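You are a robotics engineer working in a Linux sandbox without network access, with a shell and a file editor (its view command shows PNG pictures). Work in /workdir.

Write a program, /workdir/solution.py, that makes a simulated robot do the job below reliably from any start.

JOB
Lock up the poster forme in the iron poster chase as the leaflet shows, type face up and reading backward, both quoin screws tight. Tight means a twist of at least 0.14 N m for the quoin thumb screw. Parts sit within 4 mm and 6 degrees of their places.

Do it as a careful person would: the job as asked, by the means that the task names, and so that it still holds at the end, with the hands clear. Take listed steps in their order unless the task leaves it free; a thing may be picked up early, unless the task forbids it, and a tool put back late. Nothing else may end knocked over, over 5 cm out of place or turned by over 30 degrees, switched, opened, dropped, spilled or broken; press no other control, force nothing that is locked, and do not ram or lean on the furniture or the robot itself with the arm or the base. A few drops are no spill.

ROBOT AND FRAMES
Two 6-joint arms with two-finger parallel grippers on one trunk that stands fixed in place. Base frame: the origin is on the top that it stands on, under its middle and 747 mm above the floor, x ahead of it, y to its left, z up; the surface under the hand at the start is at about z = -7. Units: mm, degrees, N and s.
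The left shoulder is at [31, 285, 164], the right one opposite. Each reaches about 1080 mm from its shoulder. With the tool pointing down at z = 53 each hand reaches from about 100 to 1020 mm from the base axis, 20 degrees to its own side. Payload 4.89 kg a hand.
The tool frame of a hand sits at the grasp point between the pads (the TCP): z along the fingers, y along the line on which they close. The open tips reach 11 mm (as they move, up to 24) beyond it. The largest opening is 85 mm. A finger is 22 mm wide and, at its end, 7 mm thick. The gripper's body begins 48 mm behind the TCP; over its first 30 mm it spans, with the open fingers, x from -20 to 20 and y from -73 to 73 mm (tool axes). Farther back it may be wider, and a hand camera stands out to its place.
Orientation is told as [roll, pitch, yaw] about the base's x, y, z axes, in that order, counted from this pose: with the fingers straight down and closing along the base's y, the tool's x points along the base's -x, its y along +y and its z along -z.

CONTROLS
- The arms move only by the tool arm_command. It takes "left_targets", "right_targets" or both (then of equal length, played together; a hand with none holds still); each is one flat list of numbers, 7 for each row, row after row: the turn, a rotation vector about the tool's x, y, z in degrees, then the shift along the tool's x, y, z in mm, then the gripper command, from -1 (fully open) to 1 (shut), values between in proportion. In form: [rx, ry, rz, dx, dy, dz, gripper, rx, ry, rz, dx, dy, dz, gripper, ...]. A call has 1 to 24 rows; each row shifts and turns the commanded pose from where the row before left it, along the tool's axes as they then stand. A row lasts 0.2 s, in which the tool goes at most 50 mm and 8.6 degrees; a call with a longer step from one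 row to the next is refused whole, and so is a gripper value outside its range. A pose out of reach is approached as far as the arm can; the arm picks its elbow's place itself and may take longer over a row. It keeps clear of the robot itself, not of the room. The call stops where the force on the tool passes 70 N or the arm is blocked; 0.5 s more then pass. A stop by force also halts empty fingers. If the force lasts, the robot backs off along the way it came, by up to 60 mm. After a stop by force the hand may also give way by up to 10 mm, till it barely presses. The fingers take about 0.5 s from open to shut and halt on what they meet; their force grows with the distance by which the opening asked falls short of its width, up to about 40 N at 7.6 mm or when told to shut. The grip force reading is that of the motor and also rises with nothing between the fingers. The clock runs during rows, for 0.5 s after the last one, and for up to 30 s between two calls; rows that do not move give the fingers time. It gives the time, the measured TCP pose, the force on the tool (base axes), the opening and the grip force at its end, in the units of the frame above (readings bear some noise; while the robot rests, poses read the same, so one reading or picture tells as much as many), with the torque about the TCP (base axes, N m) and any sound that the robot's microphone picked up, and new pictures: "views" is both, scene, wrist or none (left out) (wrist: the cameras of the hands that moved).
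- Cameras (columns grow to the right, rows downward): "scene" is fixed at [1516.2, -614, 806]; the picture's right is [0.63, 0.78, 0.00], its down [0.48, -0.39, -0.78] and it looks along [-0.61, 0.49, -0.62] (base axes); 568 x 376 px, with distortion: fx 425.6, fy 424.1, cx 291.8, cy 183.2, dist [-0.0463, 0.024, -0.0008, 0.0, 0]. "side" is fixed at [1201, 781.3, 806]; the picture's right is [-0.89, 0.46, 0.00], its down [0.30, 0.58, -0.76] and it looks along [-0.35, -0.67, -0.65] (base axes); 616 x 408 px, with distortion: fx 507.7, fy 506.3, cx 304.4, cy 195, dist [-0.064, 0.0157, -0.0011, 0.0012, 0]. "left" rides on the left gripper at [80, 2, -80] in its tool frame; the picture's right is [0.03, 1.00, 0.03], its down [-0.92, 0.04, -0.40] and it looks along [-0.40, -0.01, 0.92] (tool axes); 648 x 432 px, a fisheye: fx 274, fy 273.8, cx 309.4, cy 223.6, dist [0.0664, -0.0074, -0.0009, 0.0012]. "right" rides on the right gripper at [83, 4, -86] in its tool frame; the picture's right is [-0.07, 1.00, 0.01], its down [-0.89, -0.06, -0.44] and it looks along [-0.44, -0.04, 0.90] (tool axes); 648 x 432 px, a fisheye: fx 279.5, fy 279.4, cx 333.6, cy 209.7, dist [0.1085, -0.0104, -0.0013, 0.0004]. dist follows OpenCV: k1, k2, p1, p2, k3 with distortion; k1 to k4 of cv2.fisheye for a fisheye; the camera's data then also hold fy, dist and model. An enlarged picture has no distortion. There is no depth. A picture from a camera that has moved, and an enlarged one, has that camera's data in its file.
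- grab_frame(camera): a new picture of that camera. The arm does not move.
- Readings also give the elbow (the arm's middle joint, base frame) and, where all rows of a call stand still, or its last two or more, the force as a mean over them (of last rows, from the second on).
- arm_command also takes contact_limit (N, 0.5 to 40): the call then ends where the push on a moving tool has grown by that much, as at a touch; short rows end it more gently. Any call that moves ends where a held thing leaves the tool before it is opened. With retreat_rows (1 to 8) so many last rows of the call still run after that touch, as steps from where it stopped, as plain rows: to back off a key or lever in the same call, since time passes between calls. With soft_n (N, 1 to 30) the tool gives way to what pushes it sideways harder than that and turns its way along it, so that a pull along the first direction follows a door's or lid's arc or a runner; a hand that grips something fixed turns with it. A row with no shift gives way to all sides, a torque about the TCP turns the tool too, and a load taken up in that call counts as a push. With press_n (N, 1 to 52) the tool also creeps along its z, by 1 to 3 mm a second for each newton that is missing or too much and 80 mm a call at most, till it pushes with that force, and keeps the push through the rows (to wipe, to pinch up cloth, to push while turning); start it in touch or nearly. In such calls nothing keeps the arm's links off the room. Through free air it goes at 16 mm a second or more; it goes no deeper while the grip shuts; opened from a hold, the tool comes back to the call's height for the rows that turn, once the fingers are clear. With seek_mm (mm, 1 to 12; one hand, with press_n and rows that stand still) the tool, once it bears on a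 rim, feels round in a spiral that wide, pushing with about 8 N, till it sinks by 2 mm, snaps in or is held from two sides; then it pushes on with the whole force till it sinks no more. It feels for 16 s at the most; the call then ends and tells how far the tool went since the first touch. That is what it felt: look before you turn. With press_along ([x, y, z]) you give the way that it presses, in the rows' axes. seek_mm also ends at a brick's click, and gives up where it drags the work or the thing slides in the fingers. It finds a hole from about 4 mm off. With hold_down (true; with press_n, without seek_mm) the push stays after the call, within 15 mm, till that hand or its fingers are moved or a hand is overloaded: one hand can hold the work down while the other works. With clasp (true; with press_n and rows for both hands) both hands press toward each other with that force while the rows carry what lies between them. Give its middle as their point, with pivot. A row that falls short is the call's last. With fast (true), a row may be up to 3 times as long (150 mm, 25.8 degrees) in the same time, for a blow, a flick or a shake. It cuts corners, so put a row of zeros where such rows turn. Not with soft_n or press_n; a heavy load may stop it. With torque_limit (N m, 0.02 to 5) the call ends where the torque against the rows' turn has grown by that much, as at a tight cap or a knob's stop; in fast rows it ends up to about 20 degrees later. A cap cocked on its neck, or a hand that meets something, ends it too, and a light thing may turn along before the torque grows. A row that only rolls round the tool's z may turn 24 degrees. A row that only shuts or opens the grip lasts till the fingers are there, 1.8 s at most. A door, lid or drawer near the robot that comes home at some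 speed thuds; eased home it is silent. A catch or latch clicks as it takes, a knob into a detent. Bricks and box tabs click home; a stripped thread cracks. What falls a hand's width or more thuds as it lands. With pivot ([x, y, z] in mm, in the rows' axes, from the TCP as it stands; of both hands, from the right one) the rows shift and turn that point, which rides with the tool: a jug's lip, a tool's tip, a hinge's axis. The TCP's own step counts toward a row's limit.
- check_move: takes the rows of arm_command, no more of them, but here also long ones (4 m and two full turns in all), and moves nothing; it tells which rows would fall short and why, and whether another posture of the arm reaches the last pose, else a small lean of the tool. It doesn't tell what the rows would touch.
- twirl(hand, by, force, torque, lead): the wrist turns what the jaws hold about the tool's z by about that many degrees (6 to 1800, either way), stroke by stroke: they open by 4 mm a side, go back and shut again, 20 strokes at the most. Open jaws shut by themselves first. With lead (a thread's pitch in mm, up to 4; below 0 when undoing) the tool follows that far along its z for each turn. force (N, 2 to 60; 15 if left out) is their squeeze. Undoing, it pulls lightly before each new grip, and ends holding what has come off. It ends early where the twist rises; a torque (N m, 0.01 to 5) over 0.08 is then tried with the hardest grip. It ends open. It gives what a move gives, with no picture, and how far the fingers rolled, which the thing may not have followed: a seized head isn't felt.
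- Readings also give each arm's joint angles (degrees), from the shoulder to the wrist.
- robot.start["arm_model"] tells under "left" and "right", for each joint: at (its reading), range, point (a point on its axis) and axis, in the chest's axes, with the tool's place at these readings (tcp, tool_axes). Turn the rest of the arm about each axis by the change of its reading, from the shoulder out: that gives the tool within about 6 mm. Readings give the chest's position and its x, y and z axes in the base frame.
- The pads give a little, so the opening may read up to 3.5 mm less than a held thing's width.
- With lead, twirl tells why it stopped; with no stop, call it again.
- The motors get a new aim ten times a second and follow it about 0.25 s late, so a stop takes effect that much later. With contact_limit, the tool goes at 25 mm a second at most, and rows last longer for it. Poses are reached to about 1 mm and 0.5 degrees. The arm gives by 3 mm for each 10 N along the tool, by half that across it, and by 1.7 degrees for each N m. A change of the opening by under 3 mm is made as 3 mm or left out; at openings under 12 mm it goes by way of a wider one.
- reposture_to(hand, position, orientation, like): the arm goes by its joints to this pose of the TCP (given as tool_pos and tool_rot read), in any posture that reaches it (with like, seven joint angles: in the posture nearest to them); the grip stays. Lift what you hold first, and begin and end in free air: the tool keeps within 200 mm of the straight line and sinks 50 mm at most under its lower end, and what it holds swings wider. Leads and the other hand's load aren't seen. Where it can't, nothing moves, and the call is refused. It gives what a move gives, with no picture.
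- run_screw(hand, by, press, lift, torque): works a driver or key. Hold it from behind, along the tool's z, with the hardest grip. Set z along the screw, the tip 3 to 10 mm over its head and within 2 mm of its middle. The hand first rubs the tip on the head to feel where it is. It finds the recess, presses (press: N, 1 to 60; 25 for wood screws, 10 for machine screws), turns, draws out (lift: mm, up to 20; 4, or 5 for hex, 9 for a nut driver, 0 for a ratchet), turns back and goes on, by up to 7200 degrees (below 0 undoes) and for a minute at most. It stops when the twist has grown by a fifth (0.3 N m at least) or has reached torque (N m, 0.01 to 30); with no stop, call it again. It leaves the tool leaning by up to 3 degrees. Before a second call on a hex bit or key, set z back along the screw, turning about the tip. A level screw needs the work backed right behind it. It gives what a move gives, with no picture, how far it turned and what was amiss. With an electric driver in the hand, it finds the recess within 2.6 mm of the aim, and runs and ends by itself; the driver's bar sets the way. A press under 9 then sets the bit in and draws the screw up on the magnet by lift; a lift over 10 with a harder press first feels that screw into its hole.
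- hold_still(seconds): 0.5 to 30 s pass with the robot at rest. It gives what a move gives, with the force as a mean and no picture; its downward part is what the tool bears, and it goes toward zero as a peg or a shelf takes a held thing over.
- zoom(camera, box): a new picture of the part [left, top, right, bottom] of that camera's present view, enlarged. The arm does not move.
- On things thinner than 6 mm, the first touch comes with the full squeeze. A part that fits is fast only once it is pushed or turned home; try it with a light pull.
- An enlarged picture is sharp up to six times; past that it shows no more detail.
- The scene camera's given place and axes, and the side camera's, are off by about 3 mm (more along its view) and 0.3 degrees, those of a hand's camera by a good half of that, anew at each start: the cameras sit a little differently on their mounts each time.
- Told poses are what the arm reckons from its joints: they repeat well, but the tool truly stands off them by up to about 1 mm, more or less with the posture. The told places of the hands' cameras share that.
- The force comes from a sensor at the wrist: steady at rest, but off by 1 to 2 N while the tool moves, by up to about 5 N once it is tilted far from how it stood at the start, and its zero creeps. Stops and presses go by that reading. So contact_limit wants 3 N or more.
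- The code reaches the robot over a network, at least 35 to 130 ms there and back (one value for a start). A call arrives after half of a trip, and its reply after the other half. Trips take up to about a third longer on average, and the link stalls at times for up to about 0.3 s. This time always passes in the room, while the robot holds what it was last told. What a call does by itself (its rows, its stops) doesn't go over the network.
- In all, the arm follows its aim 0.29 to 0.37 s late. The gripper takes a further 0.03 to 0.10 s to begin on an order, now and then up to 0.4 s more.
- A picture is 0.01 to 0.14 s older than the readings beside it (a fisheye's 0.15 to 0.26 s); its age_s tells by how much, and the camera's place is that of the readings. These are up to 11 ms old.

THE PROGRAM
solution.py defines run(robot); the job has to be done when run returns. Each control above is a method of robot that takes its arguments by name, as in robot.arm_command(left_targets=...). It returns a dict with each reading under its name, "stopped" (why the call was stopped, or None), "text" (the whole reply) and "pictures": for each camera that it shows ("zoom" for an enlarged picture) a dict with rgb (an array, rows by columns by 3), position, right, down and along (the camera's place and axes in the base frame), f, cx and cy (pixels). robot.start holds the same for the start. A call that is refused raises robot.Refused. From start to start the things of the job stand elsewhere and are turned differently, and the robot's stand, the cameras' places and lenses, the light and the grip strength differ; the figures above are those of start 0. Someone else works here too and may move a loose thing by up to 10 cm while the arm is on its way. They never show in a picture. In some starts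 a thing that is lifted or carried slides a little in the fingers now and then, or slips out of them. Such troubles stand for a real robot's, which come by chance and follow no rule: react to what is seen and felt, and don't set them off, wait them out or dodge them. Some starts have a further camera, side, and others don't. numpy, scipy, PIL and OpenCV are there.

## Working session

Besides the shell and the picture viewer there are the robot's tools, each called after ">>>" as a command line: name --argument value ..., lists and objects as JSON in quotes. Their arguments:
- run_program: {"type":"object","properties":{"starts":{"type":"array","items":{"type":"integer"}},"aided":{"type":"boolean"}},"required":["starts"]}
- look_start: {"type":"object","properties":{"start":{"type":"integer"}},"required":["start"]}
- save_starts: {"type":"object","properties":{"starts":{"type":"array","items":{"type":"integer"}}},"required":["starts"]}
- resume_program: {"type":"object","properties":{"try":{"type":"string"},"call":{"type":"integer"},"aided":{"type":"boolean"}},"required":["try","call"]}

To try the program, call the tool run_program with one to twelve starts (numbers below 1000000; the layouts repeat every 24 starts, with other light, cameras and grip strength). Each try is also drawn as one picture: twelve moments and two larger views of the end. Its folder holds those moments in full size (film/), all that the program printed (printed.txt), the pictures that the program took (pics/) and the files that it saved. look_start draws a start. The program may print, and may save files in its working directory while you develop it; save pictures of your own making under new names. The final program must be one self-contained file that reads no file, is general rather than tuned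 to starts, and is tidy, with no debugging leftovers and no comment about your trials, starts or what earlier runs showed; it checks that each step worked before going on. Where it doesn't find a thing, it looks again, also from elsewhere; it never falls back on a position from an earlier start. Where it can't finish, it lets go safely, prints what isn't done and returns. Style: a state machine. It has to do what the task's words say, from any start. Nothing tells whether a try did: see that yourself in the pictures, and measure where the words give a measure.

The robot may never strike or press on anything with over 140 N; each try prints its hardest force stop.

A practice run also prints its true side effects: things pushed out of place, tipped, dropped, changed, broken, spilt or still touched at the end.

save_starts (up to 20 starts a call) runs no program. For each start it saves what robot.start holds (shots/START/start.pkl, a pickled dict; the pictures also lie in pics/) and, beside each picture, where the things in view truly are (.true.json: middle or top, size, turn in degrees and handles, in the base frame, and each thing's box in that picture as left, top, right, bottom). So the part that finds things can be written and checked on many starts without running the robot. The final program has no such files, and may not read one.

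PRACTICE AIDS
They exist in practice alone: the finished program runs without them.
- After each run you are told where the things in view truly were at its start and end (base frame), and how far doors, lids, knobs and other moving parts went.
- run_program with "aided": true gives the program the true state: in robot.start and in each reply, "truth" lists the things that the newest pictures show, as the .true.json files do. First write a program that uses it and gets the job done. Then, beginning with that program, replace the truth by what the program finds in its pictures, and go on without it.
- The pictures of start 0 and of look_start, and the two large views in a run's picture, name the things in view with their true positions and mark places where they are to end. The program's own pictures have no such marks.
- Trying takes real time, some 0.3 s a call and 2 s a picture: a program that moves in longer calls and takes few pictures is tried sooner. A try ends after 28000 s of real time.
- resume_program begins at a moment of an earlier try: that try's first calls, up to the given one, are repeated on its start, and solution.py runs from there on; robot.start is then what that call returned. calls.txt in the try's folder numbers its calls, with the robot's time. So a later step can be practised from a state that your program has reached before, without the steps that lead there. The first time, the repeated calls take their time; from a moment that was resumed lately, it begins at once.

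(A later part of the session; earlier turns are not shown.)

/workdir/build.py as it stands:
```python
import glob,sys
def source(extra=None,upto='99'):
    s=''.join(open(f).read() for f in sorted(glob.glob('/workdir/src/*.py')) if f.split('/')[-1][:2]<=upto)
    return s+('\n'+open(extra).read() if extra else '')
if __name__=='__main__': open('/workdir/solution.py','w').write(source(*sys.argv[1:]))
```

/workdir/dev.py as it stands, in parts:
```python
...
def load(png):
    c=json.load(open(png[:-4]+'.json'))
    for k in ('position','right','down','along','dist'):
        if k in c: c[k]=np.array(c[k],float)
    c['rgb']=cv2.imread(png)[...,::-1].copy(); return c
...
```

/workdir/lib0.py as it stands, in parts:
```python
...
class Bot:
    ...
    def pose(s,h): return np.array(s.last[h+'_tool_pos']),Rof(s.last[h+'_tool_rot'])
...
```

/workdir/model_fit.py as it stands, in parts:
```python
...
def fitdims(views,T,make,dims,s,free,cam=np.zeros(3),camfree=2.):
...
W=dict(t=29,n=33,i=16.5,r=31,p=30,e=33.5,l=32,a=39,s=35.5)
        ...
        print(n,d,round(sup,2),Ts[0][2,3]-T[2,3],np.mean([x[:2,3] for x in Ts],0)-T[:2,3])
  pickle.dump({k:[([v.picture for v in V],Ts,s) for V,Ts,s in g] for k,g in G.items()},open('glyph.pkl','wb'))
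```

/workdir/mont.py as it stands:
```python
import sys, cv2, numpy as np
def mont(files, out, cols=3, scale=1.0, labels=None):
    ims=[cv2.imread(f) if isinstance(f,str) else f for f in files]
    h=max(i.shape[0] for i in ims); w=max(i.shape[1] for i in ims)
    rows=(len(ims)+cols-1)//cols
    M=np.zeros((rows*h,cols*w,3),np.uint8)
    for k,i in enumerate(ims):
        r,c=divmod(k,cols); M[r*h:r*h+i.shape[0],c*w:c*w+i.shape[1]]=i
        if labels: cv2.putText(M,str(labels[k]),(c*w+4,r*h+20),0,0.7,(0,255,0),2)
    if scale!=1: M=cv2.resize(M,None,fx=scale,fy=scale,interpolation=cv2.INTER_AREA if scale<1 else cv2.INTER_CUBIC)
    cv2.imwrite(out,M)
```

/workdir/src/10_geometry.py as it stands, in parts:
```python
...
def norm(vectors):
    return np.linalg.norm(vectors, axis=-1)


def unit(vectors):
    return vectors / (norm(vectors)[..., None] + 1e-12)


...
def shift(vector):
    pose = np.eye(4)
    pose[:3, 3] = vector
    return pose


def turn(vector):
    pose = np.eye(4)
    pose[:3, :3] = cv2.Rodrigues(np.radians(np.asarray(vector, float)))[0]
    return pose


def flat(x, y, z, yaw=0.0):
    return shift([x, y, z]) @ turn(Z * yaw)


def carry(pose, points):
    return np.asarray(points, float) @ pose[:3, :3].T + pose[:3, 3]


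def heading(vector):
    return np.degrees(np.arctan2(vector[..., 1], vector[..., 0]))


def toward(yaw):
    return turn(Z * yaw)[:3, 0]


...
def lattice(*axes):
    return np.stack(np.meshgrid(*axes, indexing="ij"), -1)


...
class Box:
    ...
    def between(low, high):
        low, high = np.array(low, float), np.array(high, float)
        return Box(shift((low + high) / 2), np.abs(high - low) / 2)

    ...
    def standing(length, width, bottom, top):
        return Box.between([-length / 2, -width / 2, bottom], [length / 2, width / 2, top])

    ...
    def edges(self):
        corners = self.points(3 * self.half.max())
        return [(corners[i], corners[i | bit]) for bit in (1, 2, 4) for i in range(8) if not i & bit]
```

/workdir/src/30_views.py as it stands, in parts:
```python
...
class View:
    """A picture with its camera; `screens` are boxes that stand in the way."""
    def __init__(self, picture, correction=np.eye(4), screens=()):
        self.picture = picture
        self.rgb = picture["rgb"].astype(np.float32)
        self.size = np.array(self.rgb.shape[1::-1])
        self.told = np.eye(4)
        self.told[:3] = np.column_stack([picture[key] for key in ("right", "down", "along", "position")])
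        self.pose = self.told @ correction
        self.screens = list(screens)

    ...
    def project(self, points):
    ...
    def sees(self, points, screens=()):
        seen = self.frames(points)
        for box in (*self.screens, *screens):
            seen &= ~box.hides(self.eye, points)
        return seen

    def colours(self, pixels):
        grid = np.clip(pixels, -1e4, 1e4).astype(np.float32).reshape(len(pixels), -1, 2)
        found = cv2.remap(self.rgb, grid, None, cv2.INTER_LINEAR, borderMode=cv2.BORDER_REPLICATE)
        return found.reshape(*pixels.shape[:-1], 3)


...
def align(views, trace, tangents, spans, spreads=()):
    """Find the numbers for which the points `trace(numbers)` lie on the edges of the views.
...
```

View /workdir/v/a.png

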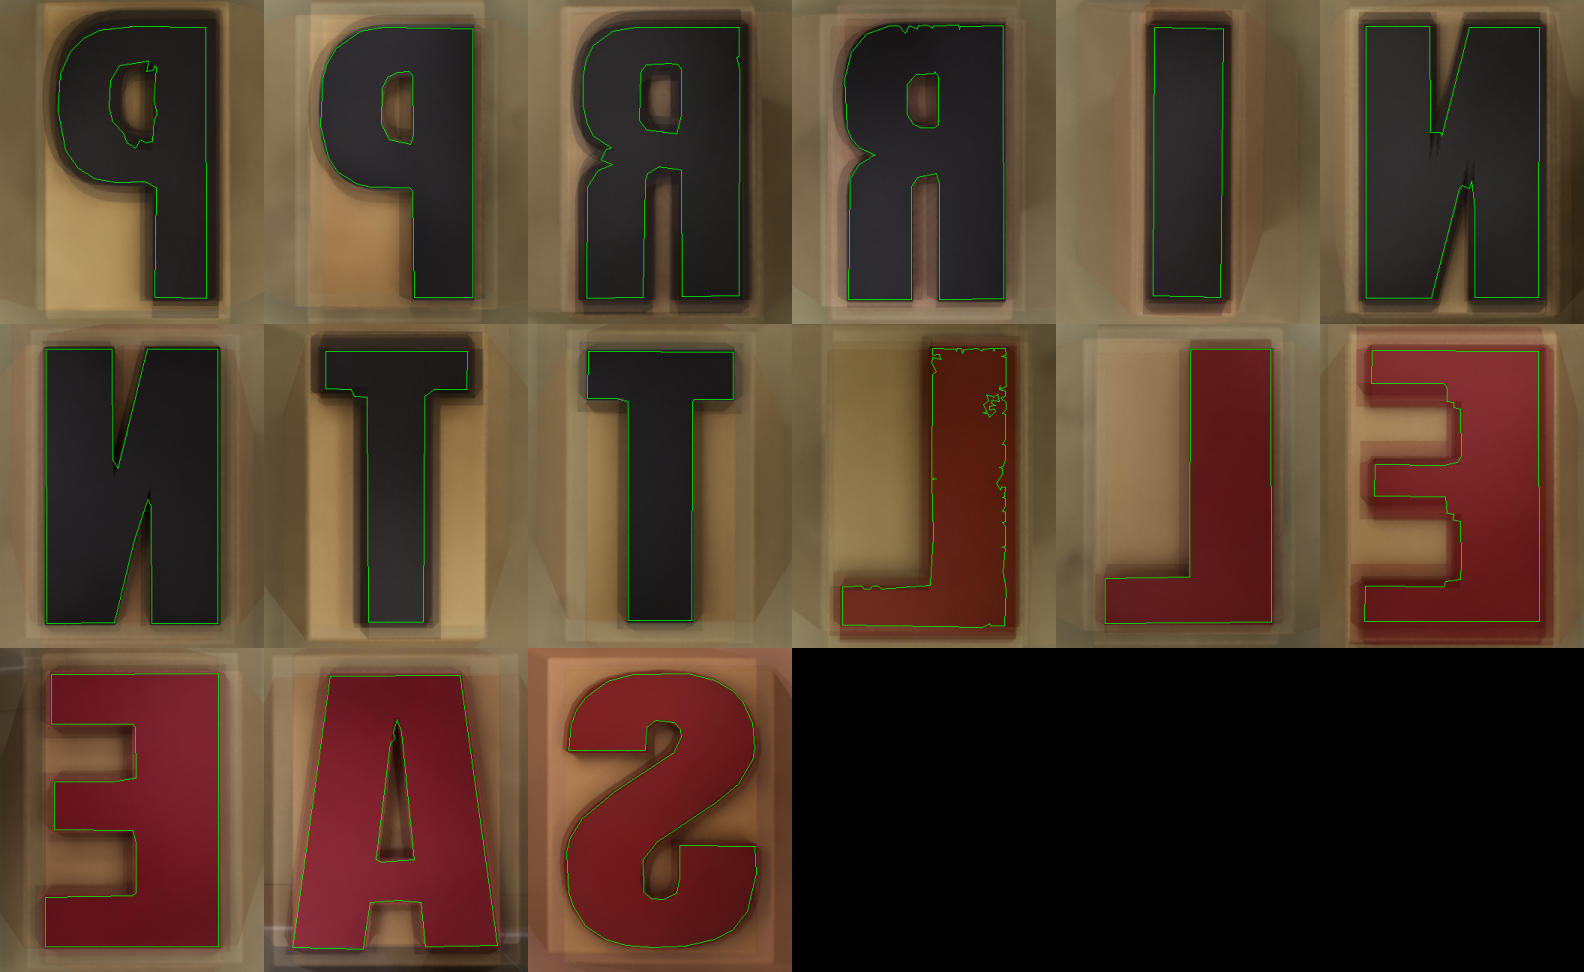

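```bash
cd /workdir && python -c "
import pickle,numpy as np
O=pickle.load(open('poly.pkl','rb'))
for k,v in O.items():
    print(k,' | '.join(' '.join('%.1f,%.1f'%tuple(p) for p in c) for c in v[-1]))
"
```

```text
p 0.1,15.0 2.1,15.1 2.8,14.5 2.9,4.5 2.4,3.0 -1.1,3.8 -2.5,6.4 -2.4,12.2 -1.4,14.2 | -5.9,21.9 -10.0,19.0 -11.5,16.5 -12.2,14.0 -12.6,6.1 -11.2,0.6 -9.8,-1.6 -6.5,-3.6 -4.2,-4.1 2.2,-4.2 2.8,-4.8 3.0,-22.5 12.8,-22.5 12.8,22.2 -2.0,22.5
r 1.8,15.1 2.4,14.2 2.4,6.2 1.6,5.8 -0.6,5.8 -1.9,6.4 -2.9,8.0 -2.9,13.0 -1.4,14.6 1.6,14.8 | 13.1,22.8 6.0,22.6 5.9,22.1 5.8,22.9 1.5,22.8 1.4,22.4 0.4,22.9 -1.0,22.8 -1.1,22.2 -2.5,22.8 -3.1,21.5 -4.2,22.8 -5.8,22.8 -9.6,21.4 -12.1,18.4 -13.2,14.0 -12.9,5.8 -12.1,3.9 -10.8,2.4 -8.2,1.2 -10.9,-0.4 -12.4,-2.8 -12.6,-22.9 -2.1,-22.9 -2.1,-4.0 -1.1,-2.5 2.0,-1.9 2.5,-3.5 2.5,-22.9 13.2,-22.8
i -5.6,22.5 -5.9,-22.2 5.4,-22.5 5.9,22.2
n -14.4,22.9 -14.2,-22.9 -3.0,-22.8 0.4,-8.9 2.6,-2.1 3.1,-3.4 3.2,-22.9 14.2,-22.9 14.2,22.9 2.5,22.9 -2.4,3.0 -3.2,4.4 -3.4,22.9
t -12.0,22.5 -12.1,14.6 -7.2,14.6 -5.4,14.1 -5.4,-22.4 5.2,-22.4 5.4,14.1 5.6,14.5 12.1,14.5 12.1,22.4
l 13.8,22.9 0.4,22.9 0.2,-15.1 -13.9,-15.4 -13.9,-22.9 13.9,-22.6
e 14.4,22.8 -13.5,22.6 -13.5,14.4 0.1,14.4 0.5,13.9 0.6,5.4 -3.2,4.8 -13.0,4.8 -13.0,-3.2 0.1,-3.4 0.6,-5.4 0.6,-13.8 0.0,-14.2 -14.5,-14.5 -14.5,-22.8 14.4,-22.8
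a 0.1,15.1 0.9,13.0 3.0,-8.2 -2.6,-8.6 -3.4,-8.2 -1.0,11.2 -0.2,11.9 -0.5,13.0 | 10.6,22.5 -11.0,22.4 -17.2,-22.9 -5.5,-23.1 -4.4,-15.4 0.4,-15.0 4.1,-15.4 4.9,-22.8 16.9,-22.5
s -4.6,22.6 -8.8,21.5 -12.5,18.8 -13.9,16.9 -14.9,14.2 -15.2,10.0 -2.5,10.0 -2.2,13.9 -0.8,15.0 2.4,14.6 3.4,13.5 3.5,12.1 2.2,9.6 -7.8,3.0 -13.0,-1.4 -15.0,-4.6 -15.6,-7.1 -15.2,-13.8 -14.5,-16.0 -12.5,-19.2 -9.1,-21.5 -5.8,-22.5 -1.2,-22.9 4.1,-22.6 9.1,-21.5 12.1,-19.9 14.5,-16.9 16.0,-10.5 15.8,-6.0 3.2,-5.9 3.2,-11.2 2.8,-13.8 0.5,-14.9 -1.5,-14.8 -2.8,-13.6 -2.9,-8.2 -0.5,-5.2 9.4,1.4 13.0,4.4 15.4,8.4 15.8,10.4 15.4,14.5 13.8,18.1 12.1,19.9 9.1,21.6 4.6,22.8
```

```bash
cd /workdir && cat > refine_glyph.py <<'EOF'
from model_fit import *
g=pickle.load(open('glyph.pkl','rb'))
GL=dict(
p="12.8,22.4 -2,22.4 -6.5,21.6 -10,19 -12.2,14 -12.6,6.1 -10.5,-0.8 -5.5,-4 2.9,-4.2 2.9,-22.5 12.8,-22.5 | 2.8,15.1 -0.6,14.8 -2.4,12.2 -2.5,6.4 -1,3.7 2.8,3.1",
r="13.2,22.8 -5,22.8 -9.6,21.4 -12.1,18.4 -13.2,14 -12.9,5.8 -11.2,2.7 -8.2,1.2 -11,-0.4 -12.5,-3.5 -12.6,-22.8 -2.1,-22.8 -2.1,-3.5 0,-2 2.5,-2 2.5,-22.8 13.2,-22.8 | 2.4,14.8 -1.2,14.7 -2.9,13 -2.9,7.8 -1.2,5.9 2.4,5.8",
i="-6.2,22.7 -6.2,-22.7 6.2,-22.7 6.2,22.7",
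n="-14.3,22.8 -14.3,-22.8 -2.9,-22.8 3.2,1 3.2,-22.8 14.3,-22.8 14.3,22.8 2.5,22.8 -3.3,-0.5 -3.3,22.8",
t="-12.1,22.5 -12.1,14.5 -5.4,14.5 -5.4,-22.5 5.4,-22.5 5.4,14.5 12.1,14.5 12.1,22.5",
l="13.8,22.8 0.3,22.8 0.3,-15.2 -13.8,-15.2 -13.8,-22.8 13.8,-22.8",
e="14.4,22.8 -13.5,22.8 -13.5,14.4 0.6,14.4 0.6,4.8 -13,4.8 -13,-3.3 0.6,-3.3 0.6,-14.4 -14.4,-14.4 -14.4,-22.8 14.4,-22.8",
a="10.8,22.6 -10.8,22.6 -17.1,-22.8 -5.3,-22.8 -4.3,-15.2 4.2,-15.2 5.1,-22.8 17.1,-22.8 | 0,16 3.1,-8.4 -3.2,-8.4",
s="0,22.8 -8,21.8 -12.5,18.8 -14.8,14.5 -15.2,10 -2.5,10 -2.2,13.9 0.5,15.1 3.3,13.6 2.4,9.8 -7.8,3 -13,-1.4 -15.5,-6.5 -15.2,-13.8 -12.5,-19.2 -7.5,-22.1 0,-22.9 8,-21.9 12.6,-19.4 15.3,-14.5 15.9,-6 3.2,-6 2.9,-13.5 0,-15 -2.8,-13.5 -2.8,-8 -0.5,-5.2 9.4,1.4 13.5,5 15.7,10 15.2,15.2 12.5,19.6 7.5,22.1")
for k,G in g.items():
    P,Ts,s=G[-1]; V=[View(p) for p in P]
    loops=[np.array([p.split(',') for p in l.split()],float) for l in GL[k].split('|')]; n=[len(l) for l in loops]
    def mk(d):
        B=Box.standing(d[0],50,0,d[1]); E=B.edges(); Q=d[3:].reshape(-1,2)
        for l in np.split(Q,np.cumsum(n)[:-1]):
            l=np.c_[l,0*l[:,0]+d[2]]; E+=list(zip(l,np.roll(l,-1,0)))
        return E,[B]
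    d=np.r_[W[k],20.4,23.4,np.vstack(loops).ravel()]
    T=Ts[0].copy(); T[:3,3]=np.mean([t[:3,3] for t in Ts],0)
    Ts,d,sup=fitdims(V,T,mk,d,s,range(len(d)))
    print(k,d[:3],round(sup,2),' '.join('%.1f,%.1f'%tuple(p) for p in d[3:].reshape(-1,2)))
EOF
python refine_glyph.py
```

```text
p [29.8  21.22 23.55] 0.8 13.0,23.1 -2.4,23.1 -7.1,22.2 -10.7,19.3 -12.9,13.9 -13.1,5.3 -11.0,-1.5 -6.3,-4.6 2.5,-5.0 2.5,-23.2 13.1,-23.2 2.5,14.7 -1.0,14.4 -2.4,12.0 -2.4,6.4 -1.1,3.9 2.5,3.4
r [31.   20.55 23.5 ] 0.76 13.5,23.2 -6.1,23.1 -10.1,21.7 -12.5,18.6 -13.6,13.5 -13.4,6.3 -11.7,2.8 -8.6,1.1 -11.6,-0.5 -12.8,-3.7 -12.8,-23.0 -1.9,-23.0 -1.9,-3.2 -0.2,-1.9 2.3,-2.2 2.3,-23.0 13.5,-23.0 2.2,14.6 -1.5,14.6 -2.7,13.3 -2.6,7.7 -1.3,6.2 2.2,6.0
i [16.92 20.85 24.12] 0.73 -6.4,23.0 -6.4,-23.0 6.5,-22.9 6.4,23.0
n [33.17 20.82 23.65] 0.78 -14.7,23.3 -14.7,-23.1 -3.1,-23.1 2.9,-0.2 2.9,-23.1 14.6,-23.2 14.6,23.2 2.4,23.3 -3.1,1.2 -3.1,23.3
t [28.86 19.89 22.98] 0.78 -12.6,23.1 -12.6,14.2 -5.8,14.2 -5.8,-23.1 5.7,-23.1 5.7,14.2 12.5,14.2 12.5,23.0
l [31.76 21.74 24.04] 0.81 14.0,23.2 0.1,23.1 0.1,-15.3 -14.1,-15.3 -14.1,-23.2 14.1,-23.2
e [33.55 19.88 22.98] 0.79 14.8,23.1 -13.9,23.1 -13.9,14.2 0.2,14.2 0.2,5.2 -13.3,5.2 -13.3,-3.5 0.2,-3.5 0.2,-14.1 -14.8,-14.1 -14.8,-23.1 14.8,-23.1
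a [38.82 19.96 23.03] 0.83 11.1,23.0 -11.3,23.0 -17.5,-23.1 -5.1,-23.0 -4.1,-15.6 3.8,-15.6 4.7,-23.0 17.5,-23.0 0.1,17.6 2.9,-8.2 -3.1,-8.2
s [35.57 20.57 23.79] 0.75 0.4,23.3 -8.2,22.0 -12.7,19.0 -14.9,14.4 -15.4,9.7 -2.3,9.7 -2.3,14.0 0.4,15.1 3.7,13.4 2.5,9.9 -8.6,2.3 -13.2,-1.3 -15.8,-6.4 -15.6,-13.7 -12.8,-19.4 -7.6,-22.4 -0.1,-23.2 8.0,-22.0 12.6,-19.5 15.4,-14.6 15.9,-5.7 3.1,-5.6 2.9,-13.4 0.2,-15.0 -3.1,-13.6 -2.8,-8.4 -0.5,-5.3 9.6,1.7 13.5,4.9 15.8,9.9 15.4,15.2 12.5,19.9 7.6,22.4
```

```bash
cd /workdir && cat > src/20_models.py <<'EOF'
# ----------------------------------------------------------------------------
# Shapes of the things, at their nominal size; z = 0 is where they stand
# ----------------------------------------------------------------------------
class Shape:
    """Solid boxes, and points along the edges that show in a picture."""

    def __init__(self, solids, edges):
        self.solids, self.edges = solids, np.array(edges, float)
        lengths = norm(self.edges[:, 1] - self.edges[:, 0])
        ends = np.cumsum(lengths)
        along = (np.arange(300) + 0.5) * ends[-1] / 300
        which = np.searchsorted(ends, along)
        self.tangents = unit(self.edges[which, 1] - self.edges[which, 0])
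        self.points = self.edges[which, 1] - self.tangents * (ends[which] - along)[:, None]
        self.hull = Box.between(self.edges.min((0, 1)), self.edges.max((0, 1)))
        self.size = 2 * self.hull.half

    def scaled(self, scale):
        solids = [Box(shift((scale - 1) * box.pose[:3, 3]) @ box.pose, scale * box.half) for box in self.solids]
        return Shape(solids, scale * self.edges)

    def at(self, pose):
        return Shape([box.at(pose) for box in self.solids], carry(pose, self.edges))


def loop(corners):
    return list(zip(corners, np.roll(corners, -1, 0)))


def rectangle(length, width, z, y=0.0):
    return loop(np.array([[-1, -1, 0], [1, -1, 0], [1, 1, 0], [-1, 1, 0]]) * [length / 2, width / 2, 0] + [0, y, z])


def circle(radius, z):
    return loop([radius * toward(angle) + z * Z for angle in range(0, 360, 10)])


def drum(radius, bottom, top):
    return [Box.standing(1.88 * radius, 0.6 * radius, bottom, top).at(turn(Z * yaw)) for yaw in range(0, 180, 36)]


def boxy(*boxes, solids=(), edges=()):
    return Shape([*boxes, *solids], [*(edge for box in boxes for edge in box.edges()), *edges])


BODY, SHOULDER, TYPE_HIGH = 50.0, 20.0, 23.3
WIDTHS = dict(T=29.1, N=33.2, I=16.8, R=31.0, P=30.0, E=33.5, L=32.0, A=39.0, S=35.6)
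GLYPHS = dict(
    T=[[-12.5, 23, -12.5, 14.2, -5.7, 14.2, -5.7, -23, 5.7, -23, 5.7, 14.2, 12.5, 14.2, 12.5, 23]],
    N=[[-14.6, 23, -14.6, -23, -3.1, -23, 2.9, -0.2, 2.9, -23, 14.6, -23, 14.6, 23, 2.4, 23, -3.1, 1.2, -3.1, 23]],
    I=[[-6.4, 23, -6.4, -23, 6.4, -23, 6.4, 23]],
    R=[[13.5, 23, -6.1, 23, -10.1, 21.6, -12.5, 18.5, -13.5, 13.5, -13.4, 6.3, -11.7, 2.8, -8.6, 1.1, -11.6, -0.5,
        -12.8, -3.7, -12.8, -23, -1.9, -23, -1.9, -3.2, -0.2, -2, 2.3, -2, 2.3, -23, 13.5, -23],
       [2.3, 14.6, -1.5, 14.6, -2.7, 13.3, -2.6, 7.7, -1.3, 6.2, 2.3, 6]],
    P=[[13, 23, -2.4, 23, -7.1, 22.1, -10.7, 19.2, -12.9, 13.9, -13, 5.3, -11, -1.5, -6.3, -4.6, 2.5, -5, 2.5, -23,
        13, -23], [2.5, 14.7, -1, 14.4, -2.4, 12, -2.4, 6.4, -1.1, 3.9, 2.5, 3.4]],
    E=[[14.8, 23, -13.9, 23, -13.9, 14.2, 0.2, 14.2, 0.2, 5.2, -13.3, 5.2, -13.3, -3.5, 0.2, -3.5, 0.2, -14.1,
        -14.8, -14.1, -14.8, -23, 14.8, -23]],
    L=[[14, 23, 0.1, 23, 0.1, -15.2, -14, -15.2, -14, -23, 14, -23]],
    A=[[11.1, 23, -11.3, 23, -17.5, -23, -5.1, -23, -4.1, -15.6, 3.8, -15.6, 4.7, -23, 17.5, -23],
       [0, 17.6, 2.9, -8.2, -3.1, -8.2]],
    S=[[0.4, 23.2, -8.2, 21.9, -12.7, 18.9, -14.9, 14.4, -15.4, 9.7, -2.3, 9.7, -2.3, 14, 0.4, 15.1, 3.7, 13.4,
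        2.5, 9.9, -8.6, 2.3, -13.2, -1.3, -15.8, -6.4, -15.6, -13.7, -12.8, -19.3, -7.6, -22.3, -0.1, -23.1,
        8, -21.9, 12.6, -19.4, 15.4, -14.6, 15.8, -5.7, 3.1, -5.7, 2.9, -13.4, 0.2, -15, -3.1, -13.6, -2.8, -8.4,
        -0.5, -5.3, 9.6, 1.7, 13.5, 4.9, 15.7, 9.9, 15.4, 15.2, 12.5, 19.8, 7.6, 22.3]])
LOW, BOSS_RADIUS, BOSS_TOP = 16.0, 7.5, 24.0
HEAD_RADIUS, STEM, SCREW_TOP = 12.5, 13.5, 27.0
INSIDE, WALL, PLATE = np.array([181.0, 170.3]), 18.0, 12.0
LABEL = np.array([46.0, 12.5])
CARD_WIDTH, CARD_DEPTH, CARD_SLANT, CARD_LEAN = 400.0, 180.0, 290.0, 30.0


def letter(name):
    outlines = [np.insert(np.reshape(flat_list, (-1, 2)).astype(float), 2, TYPE_HIGH, 1) for flat_list in GLYPHS[name]]
    return boxy(Box.standing(WIDTHS[name], BODY, 0, SHOULDER), edges=[edge for one in outlines for edge in loop(one)])


def chase():
    """The chase, from the middle of its bed: x to the leaflet's right, y to the head."""
    (a, b), outside = INSIDE / 2, INSIDE + 2 * WALL
    walls = [Box.between([side * a, -b - WALL, 0], [side * (a + WALL), b + WALL, LOW]) for side in (-1, 1)]
    walls += [Box.between([-a, side * b, 0], [a, side * (b + WALL), LOW]) for side in (-1, 1)]
    edges = [*rectangle(*INSIDE, 0), *rectangle(*outside, LOW), *rectangle(*(outside + 20), 0)]
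    return Shape([*walls, Box.standing(*(outside + 20), -PLATE, 0)], edges)


def card():
    """A standing card, from the middle of its lower edge; it leans toward x."""
    face = Box.standing(0.5, CARD_WIDTH, 0, CARD_SLANT).at(turn(Y * CARD_LEAN))
    foot = Box.standing(CARD_DEPTH, CARD_WIDTH, 0, 2).at(shift(X * CARD_DEPTH / 2))
    return Shape([face, foot], loop(face.points(1e3)[[0, 1, 3, 2]]) + loop(foot.points(1e3)[[3, 7, 5, 1]])[:3])


SHAPES = {
    **{name: letter(name) for name in GLYPHS},
    "beech stick": boxy(Box.standing(141.2, 17, 0, LOW)),
    "side stick": boxy(Box.standing(167.3, 16, 0, LOW)),
    "rule": boxy(Box.standing(141.2, 12, 0, SHOULDER), Box.standing(141.2, 4, SHOULDER, TYPE_HIGH)),
    "quoin": boxy(Box.standing(140, 20, 0, LOW), solids=drum(BOSS_RADIUS, LOW, BOSS_TOP),
                  edges=circle(BOSS_RADIUS, BOSS_TOP) + circle(3.35, BOSS_TOP)),
    "screw": Shape([*drum(HEAD_RADIUS, STEM, SCREW_TOP), Box.standing(4, 4, 0, STEM)],
                   circle(HEAD_RADIUS, SCREW_TOP) + circle(HEAD_RADIUS, STEM) + circle(3, 0)),
    "block": boxy(Box.standing(100, 36, 0, 25)),
}
CHASE, CARD = chase(), card()


EOF
cat > src/32_search.py <<'EOF'
def fit(views, shape, pose, spans, screens=()):
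    """Move the shape onto its edges in the views.

    `spans` tells how far to search for each of x, y, z, rx, ry, rz (the
    shape's own axes) and scale. Returns the pose, the scale and the share of
    the edges in sight that the pictures bear out.
    """
    solids = [box.at(pose) for box in shape.solids]
    seen = [view.sees(carry(pose, shape.points), [*solids, *screens]) for view in views]
    if np.sum(seen) < 30:
        return pose, 1.0, 0.0

    def placed(numbers):
        named = dict(zip(spans, numbers))
        x, y, z, rx, ry, rz, scale = (named.get(key, 0.0) for key in ("x", "y", "z", "rx", "ry", "rz", "scale"))
        return pose @ shift([x, y, z]) @ turn([rx, ry, rz]), 1 + scale

    def trace(numbers):
        moved, scale = placed(numbers)
        return [carry(moved, scale * shape.points[mask]) for mask in seen]

    tangents = [shape.tangents[mask] @ pose[:3, :3].T for mask in seen]
    numbers, support = align(views, trace, tangents, list(spans.values()))
    return *placed(numbers), support.sum() / (len(support) + 10)


class Chart:
    """The edges that some views show in a patch of the room, as seen from above."""
    BINS = 12

    def __init__(self, views, low, high, step):
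        self.views, self.low, self.step = views, np.array(low[:2], float), step
        self.cells = ((np.array(high[:2]) - self.low) // step).astype(int)
        self.levels = {}

    def edges(self, z):
        """For each direction, how clear an edge there is in each cell at this height, from 0 to 100."""
        if z not in self.levels:
            fine = self.low + self.step * lattice(*[np.arange(2 * n) / 2 for n in self.cells])
            fine = np.insert(fine, 2, z, -1)
            total, weight = np.full((self.BINS, *self.cells), 0.002, np.float32), np.full(self.cells, 0.01)
            for view in self.views:
                seen = view.sees(fine[::2, ::2])
                if seen.any():
                    j, i, columns, rows = cv2.boundingRect(seen.astype(np.uint8))
                    image = view.colours(view.project(fine[2 * i:2 * (i + rows), 2 * j:2 * (j + columns)]))
                    total[:, i:i + rows, j:j + columns] += self.respond(image) * seen[i:i + rows, j:j + columns]
                    weight += seen
            self.levels[z] = (100 * total / weight).astype(np.int16)
        return self.levels[z]

    def respond(self, image):
        image = cv2.GaussianBlur(np.log(image + 40), (0, 0), 0.7)
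        dx, dy = (slope - 0.8 * cv2.blur(slope, (13, 13)) for slope in np.gradient(image, axis=(0, 1)))
        xx, xy, yy = (np.einsum("ijk,ijk->ij", a, b) for a, b in ((dx, dx), (dx, dy), (dy, dy)))
        clear = (xx + yy) / (xx + yy + 0.04 ** 2)
        maps = []
        for cos, sin, _ in (toward(yaw).tolist() for yaw in np.arange(self.BINS) * 180 / self.BINS):
            share = (sin * sin * xx - 2 * sin * cos * xy + cos * cos * yy) / (xx + yy + 1e-9)
            near = cv2.dilate(clear * cv2.pow(share, 8), np.ones((3, 3), np.uint8))[::2, ::2]
            maps.append(near - 0.7 * cv2.blur(near, (15, 15)))
        return np.array(maps)

    def search(self, shape, z, count, period=360, allowed=True):
        """The likeliest poses of a shape that stands at this height."""
        level = np.flatnonzero(np.abs(shape.tangents[:, 2]) < 0.5)[::3]
        points, directions = shape.points[level], heading(shape.tangents[level])
        rim = int(norm(points[:, :2]).max() / self.step) + 2
        heights = z + self.step * np.rint(points[:, 2] / self.step)
        tables = {height: np.pad(self.edges(height), ((0, 0), (rim, rim), (rim, rim))) for height in set(heights)}
        best, yaws = np.zeros(self.cells, np.int16), np.zeros(self.cells, np.float32)
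        for yaw in np.linspace(0, period, int(period * rim / 100) + 1, endpoint=False):
            cells = np.rint(carry(turn(Z * yaw), points)[:, :2] / self.step).astype(int) + rim
            bins = np.rint((directions + yaw) * self.BINS / 180).astype(int) % self.BINS
            score = np.zeros(self.cells, np.int16)
            for (i, j), height, which in zip(cells, heights, bins):
                score += tables[height][which, i:i + self.cells[0], j:j + self.cells[1]]
            yaws[score > best] = yaw
            best = np.maximum(best, score)
        best *= allowed
        poses = []
        while len(poses) < count and best.any():
            i, j = np.unravel_index(best.argmax(), best.shape)
            poses.append(flat(*(self.low + self.step * np.array([i, j])), z, yaws[i, j]))
            cv2.circle(best, (int(j), int(i)), 5, 0, -1)
        return poses


EOF
cat >> dev.py <<'EOF'
def draw(view,shapes,scale=1,crop=None):
    im=cv2.resize(view.picture['rgb'][...,::-1].copy(),None,fx=scale,fy=scale,interpolation=cv2.INTER_AREA if scale<1 else cv2.INTER_CUBIC)
    for item in shapes:
        sh,T=item[:2]; P=sh.points@T[:3,:3].T+T[:3,3]; m=view.sees(P,[b.at(T) for b in sh.solids])
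        uv=(view.project(P[m])+.5)*scale-.5
        for p in uv: cv2.circle(im,tuple((p*16).astype(int)),8,(0,255,0),-1,cv2.LINE_AA,4)
        if len(item)>2 and len(uv): cv2.putText(im,item[2],tuple(uv.min(0).astype(int)),0,0.45,(255,0,0),1,cv2.LINE_AA)
    return im
def start(s): return pickle.load(open(f'/workdir/shots/{s}/start.pkl','rb'))
SHOTS=[*range(15),16,17,18,*range(20,25),29,33,43,53,57,63,67]
EOF
cat > t.py <<'EOF'
from dev import *
import build,time; exec(build.source(upto='39'))
ims=[]
for s in SHOTS:
    d=start(s); V=View(d['pictures']['scene']); t=time.time()
    ch=Chart([V],(100,-800),(1200,800),5)
    R=sorted([fit([V],CHASE,p,dict(x=8,y=8,rz=4,scale=.08)) for k in (0.94,1.04) for p in ch.search(CHASE.scaled(k),7,3,180)],key=lambda r:-r[2])
    ch=Chart([V],(0,-900),(1200,900),8)
    C=sorted([fit([V],CARD,p,dict(x=12,y=20,rz=3,z=6)) for p in ch.search(CARD,-5,20)],key=lambda r:-r[2])
    K=[]
    for c in C:
        if all(norm(carry(c[0],X*90)-carry(k[0],X*90))>200 for k in K): K.append(c)
    print(s,round(time.time()-t,1),R[0][0][:2,3],round(R[0][1],2),[round(r[2],2) for r in R],[round(k[2],2) for k in K])
    ims.append(draw(V,[(CHASE.scaled(R[0][1]),R[0][0])]+[(CARD,k[0]) for k in K[:2]],0.55))
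mont(ims,'v/a.png',6,1,SHOTS)
EOF
python t.py | sed 's/np.float32//g;s/np.float64//g'
```

```text
0 0.6 [792.8 -54. ] 1.08 [(0.82), (0.8), (0.76), (0.74), (0.71), (0.7)] [(0.69), (0.57), (0.56), (0.54), (0.49), (0.49), (0.45), (0.42)]
1 0.5 [ 705.2 -148.9] 1.08 [(0.83), (0.83), (0.77), (0.77), (0.67), (0.66)] [(0.62), (0.6), (0.59), (0.49), (0.47)]
2 0.5 [ 795.8 -119.9] 1.08 [(0.86), (0.77), (0.77), (0.77), (0.74), (0.72)] [(0.87), (0.86), (0.56), (0.54), (0.5), (0.24)]
3 0.5 [ 788.2 -113. ] 1.04 [(0.88), (0.81), (0.77), (0.73), (0.67), (0.65)] [(0.79), (0.59), (0.54), (0.5), (0.47)]
4 0.5 [ 760.1 -101.5] 1.01 [(0.8), (0.8), (0.79), (0.77), (0.74), (0.66)] [(0.73), (0.7), (0.62), (0.62), (0.58), (0.56), (0.56), (0.51), (0.5), (0.26)]
5 0.5 [771.1  17.7] 1.02 [(0.79), (0.77), (0.77), (0.76), (0.72), (0.68)] [(0.86), (0.73), (0.66), (0.55), (0.54), (0.5)]
6 0.6 [761.6  42.7] 1.0 [(0.81), (0.78), (0.76), (0.76), (0.73), (0.67)] [(0.8), (0.7), (0.61), (0.6), (0.53), (0.52), (0.51), (0.41)]
7 0.6 [797.6 -91.6] 0.99 [(0.84), (0.81), (0.75), (0.73), (0.69), (0.65)] [(0.69), (0.63), (0.61), (0.53), (0.52), (0.49), (0.45), (0.43)]
8 0.5 [784.3 -12.5] 1.0 [(0.85), (0.81), (0.8), (0.69), (0.68), (0.65)] [(0.63), (0.6), (0.58), (0.51), (0.41), (0.4), (0.36), (0.33)]
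9 0.5 [ 565.9 -228.1] 1.0 [(0.82), (0.81), (0.7), (0.7), (0.69), (0.69)] [(0.88), (0.66), (0.57), (0.56), (0.55), (0.51), (0.45), (0.44), (0.31)]
10 0.6 [745.2 -20.2] 0.96 [(0.84), (0.81), (0.8), (0.79), (0.77), (0.54)] [(0.83), (0.79), (0.57), (0.54), (0.49), (0.44), (0.4)]
11 0.6 [ 780.3 -112.7] 1.01 [(0.82), (0.81), (0.8), (0.76), (0.69), (0.68)] [(0.66), (0.6), (0.51), (0.46), (0.46), (0.45), (0.44), (0.34), (0.33)]
12 0.6 [767.8   5.6] 1.03 [(0.79), (0.78), (0.76), (0.75), (0.73), (0.71)] [(0.7), (0.65), (0.62), (0.57)]
13 0.5 [788.  -37.8] 1.03 [(0.86), (0.8), (0.76), (0.75), (0.72), (0.71)] [(0.72), (0.59), (0.57), (0.52), (0.51)]
14 0.5 [753.  -50.5] 1.04 [(0.86), (0.8), (0.79), (0.78), (0.78), (0.71)] [(0.67), (0.61), (0.59), (0.54), (0.51), (0.38)]
16 0.5 [760.8 -22.1] 0.98 [(0.87), (0.82), (0.75), (0.68), (0.65), (0.62)] [(0.9), (0.75), (0.58), (0.53), (0.5), (0.49)]
17 0.6 [ 732.1 -131.2] 0.97 [(0.84), (0.81), (0.77), (0.76), (0.73), (0.73)] [(0.89), (0.67), (0.66), (0.64), (0.54), (0.5), (0.5), (0.45)]
18 0.5 [780.2 -27. ] 0.97 [(0.78), (0.74), (0.7), (0.69), (0.68), (0.66)] [(0.73), (0.66), (0.61), (0.56), (0.52), (0.51), (0.49), (0.48), (0.35)]
20 0.5 [779.9  13.8] 0.91 [(0.78), (0.76), (0.73), (0.71), (0.66), (0.63)] [(0.74), (0.63), (0.6), (0.56), (0.56), (0.49), (0.47)]
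21 0.5 [784.1  71.5] 0.97 [(0.84), (0.79), (0.72), (0.69), (0.69), (0.53)] [(0.73), (0.69), (0.63), (0.63), (0.49), (0.47), (0.38)]
22 0.5 [805.2 -78.5] 0.98 [(0.85), (0.78), (0.74), (0.68), (0.65), (0.65)] [(0.87), (0.84), (0.63), (0.55), (0.53), (0.49)]
23 0.5 [758.2 -36.3] 1.04 [(0.88), (0.86), (0.75), (0.75), (0.68), (0.68)] [(0.65), (0.62), (0.58), (0.55), (0.54), (0.51), (0.48), (0.43), (0.42), (0.41), (0.37)]
24 0.6 [794.9 -58.6] 1.01 [(0.82), (0.79), (0.78), (0.76), (0.76), (0.72)] [(0.76), (0.59), (0.59), (0.55), (0.45), (0.35), (0.35)]
29 0.5 [769.4  30.5] 1.07 [(0.78), (0.77), (0.76), (0.75), (0.75), (0.71)] [(0.89), (0.72), (0.69), (0.57), (0.52), (0.52), (0.48), (0.43), (0.42), (0.41)]
33 0.6 [ 568.  -243.8] 0.96 [(0.84), (0.74), (0.72), (0.71), (0.68), (0.67)] [(0.62), (0.62), (0.59), (0.5), (0.39), (0.37)]
43 0.5 [757.4 -94.3] 1.01 [(0.87), (0.84), (0.81), (0.8), (0.79), (0.76)] [(0.67), (0.67), (0.67), (0.52), (0.5), (0.42), (0.38)]
53 0.4 [783.6  35.1] 0.93 [(0.82), (0.79), (0.78), (0.72), (0.7), (0.68)] [(0.86), (0.78), (0.68), (0.6), (0.53), (0.5)]
57 0.5 [ 574.7 -247.3] 0.97 [(0.85), (0.76), (0.74), (0.69), (0.69), (0.68)] [(0.88), (0.59), (0.57), (0.5), (0.45), (0.43), (0.39), (0.36)]
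63 0.5 [720.7 -70.6] 1.03 [(0.88), (0.87), (0.79), (0.74), (0.74), (0.66)] [(0.85), (0.71), (0.57), (0.53), (0.46), (0.43), (0.34)]
67 0.6 [ 765.  -119.5] 0.99 [(0.8), (0.76), (0.75), (0.74), (0.71), (0.7)] [(0.66), (0.64), (0.63), (0.56), (0.54), (0.53), (0.51), (0.47), (0.45)]
```

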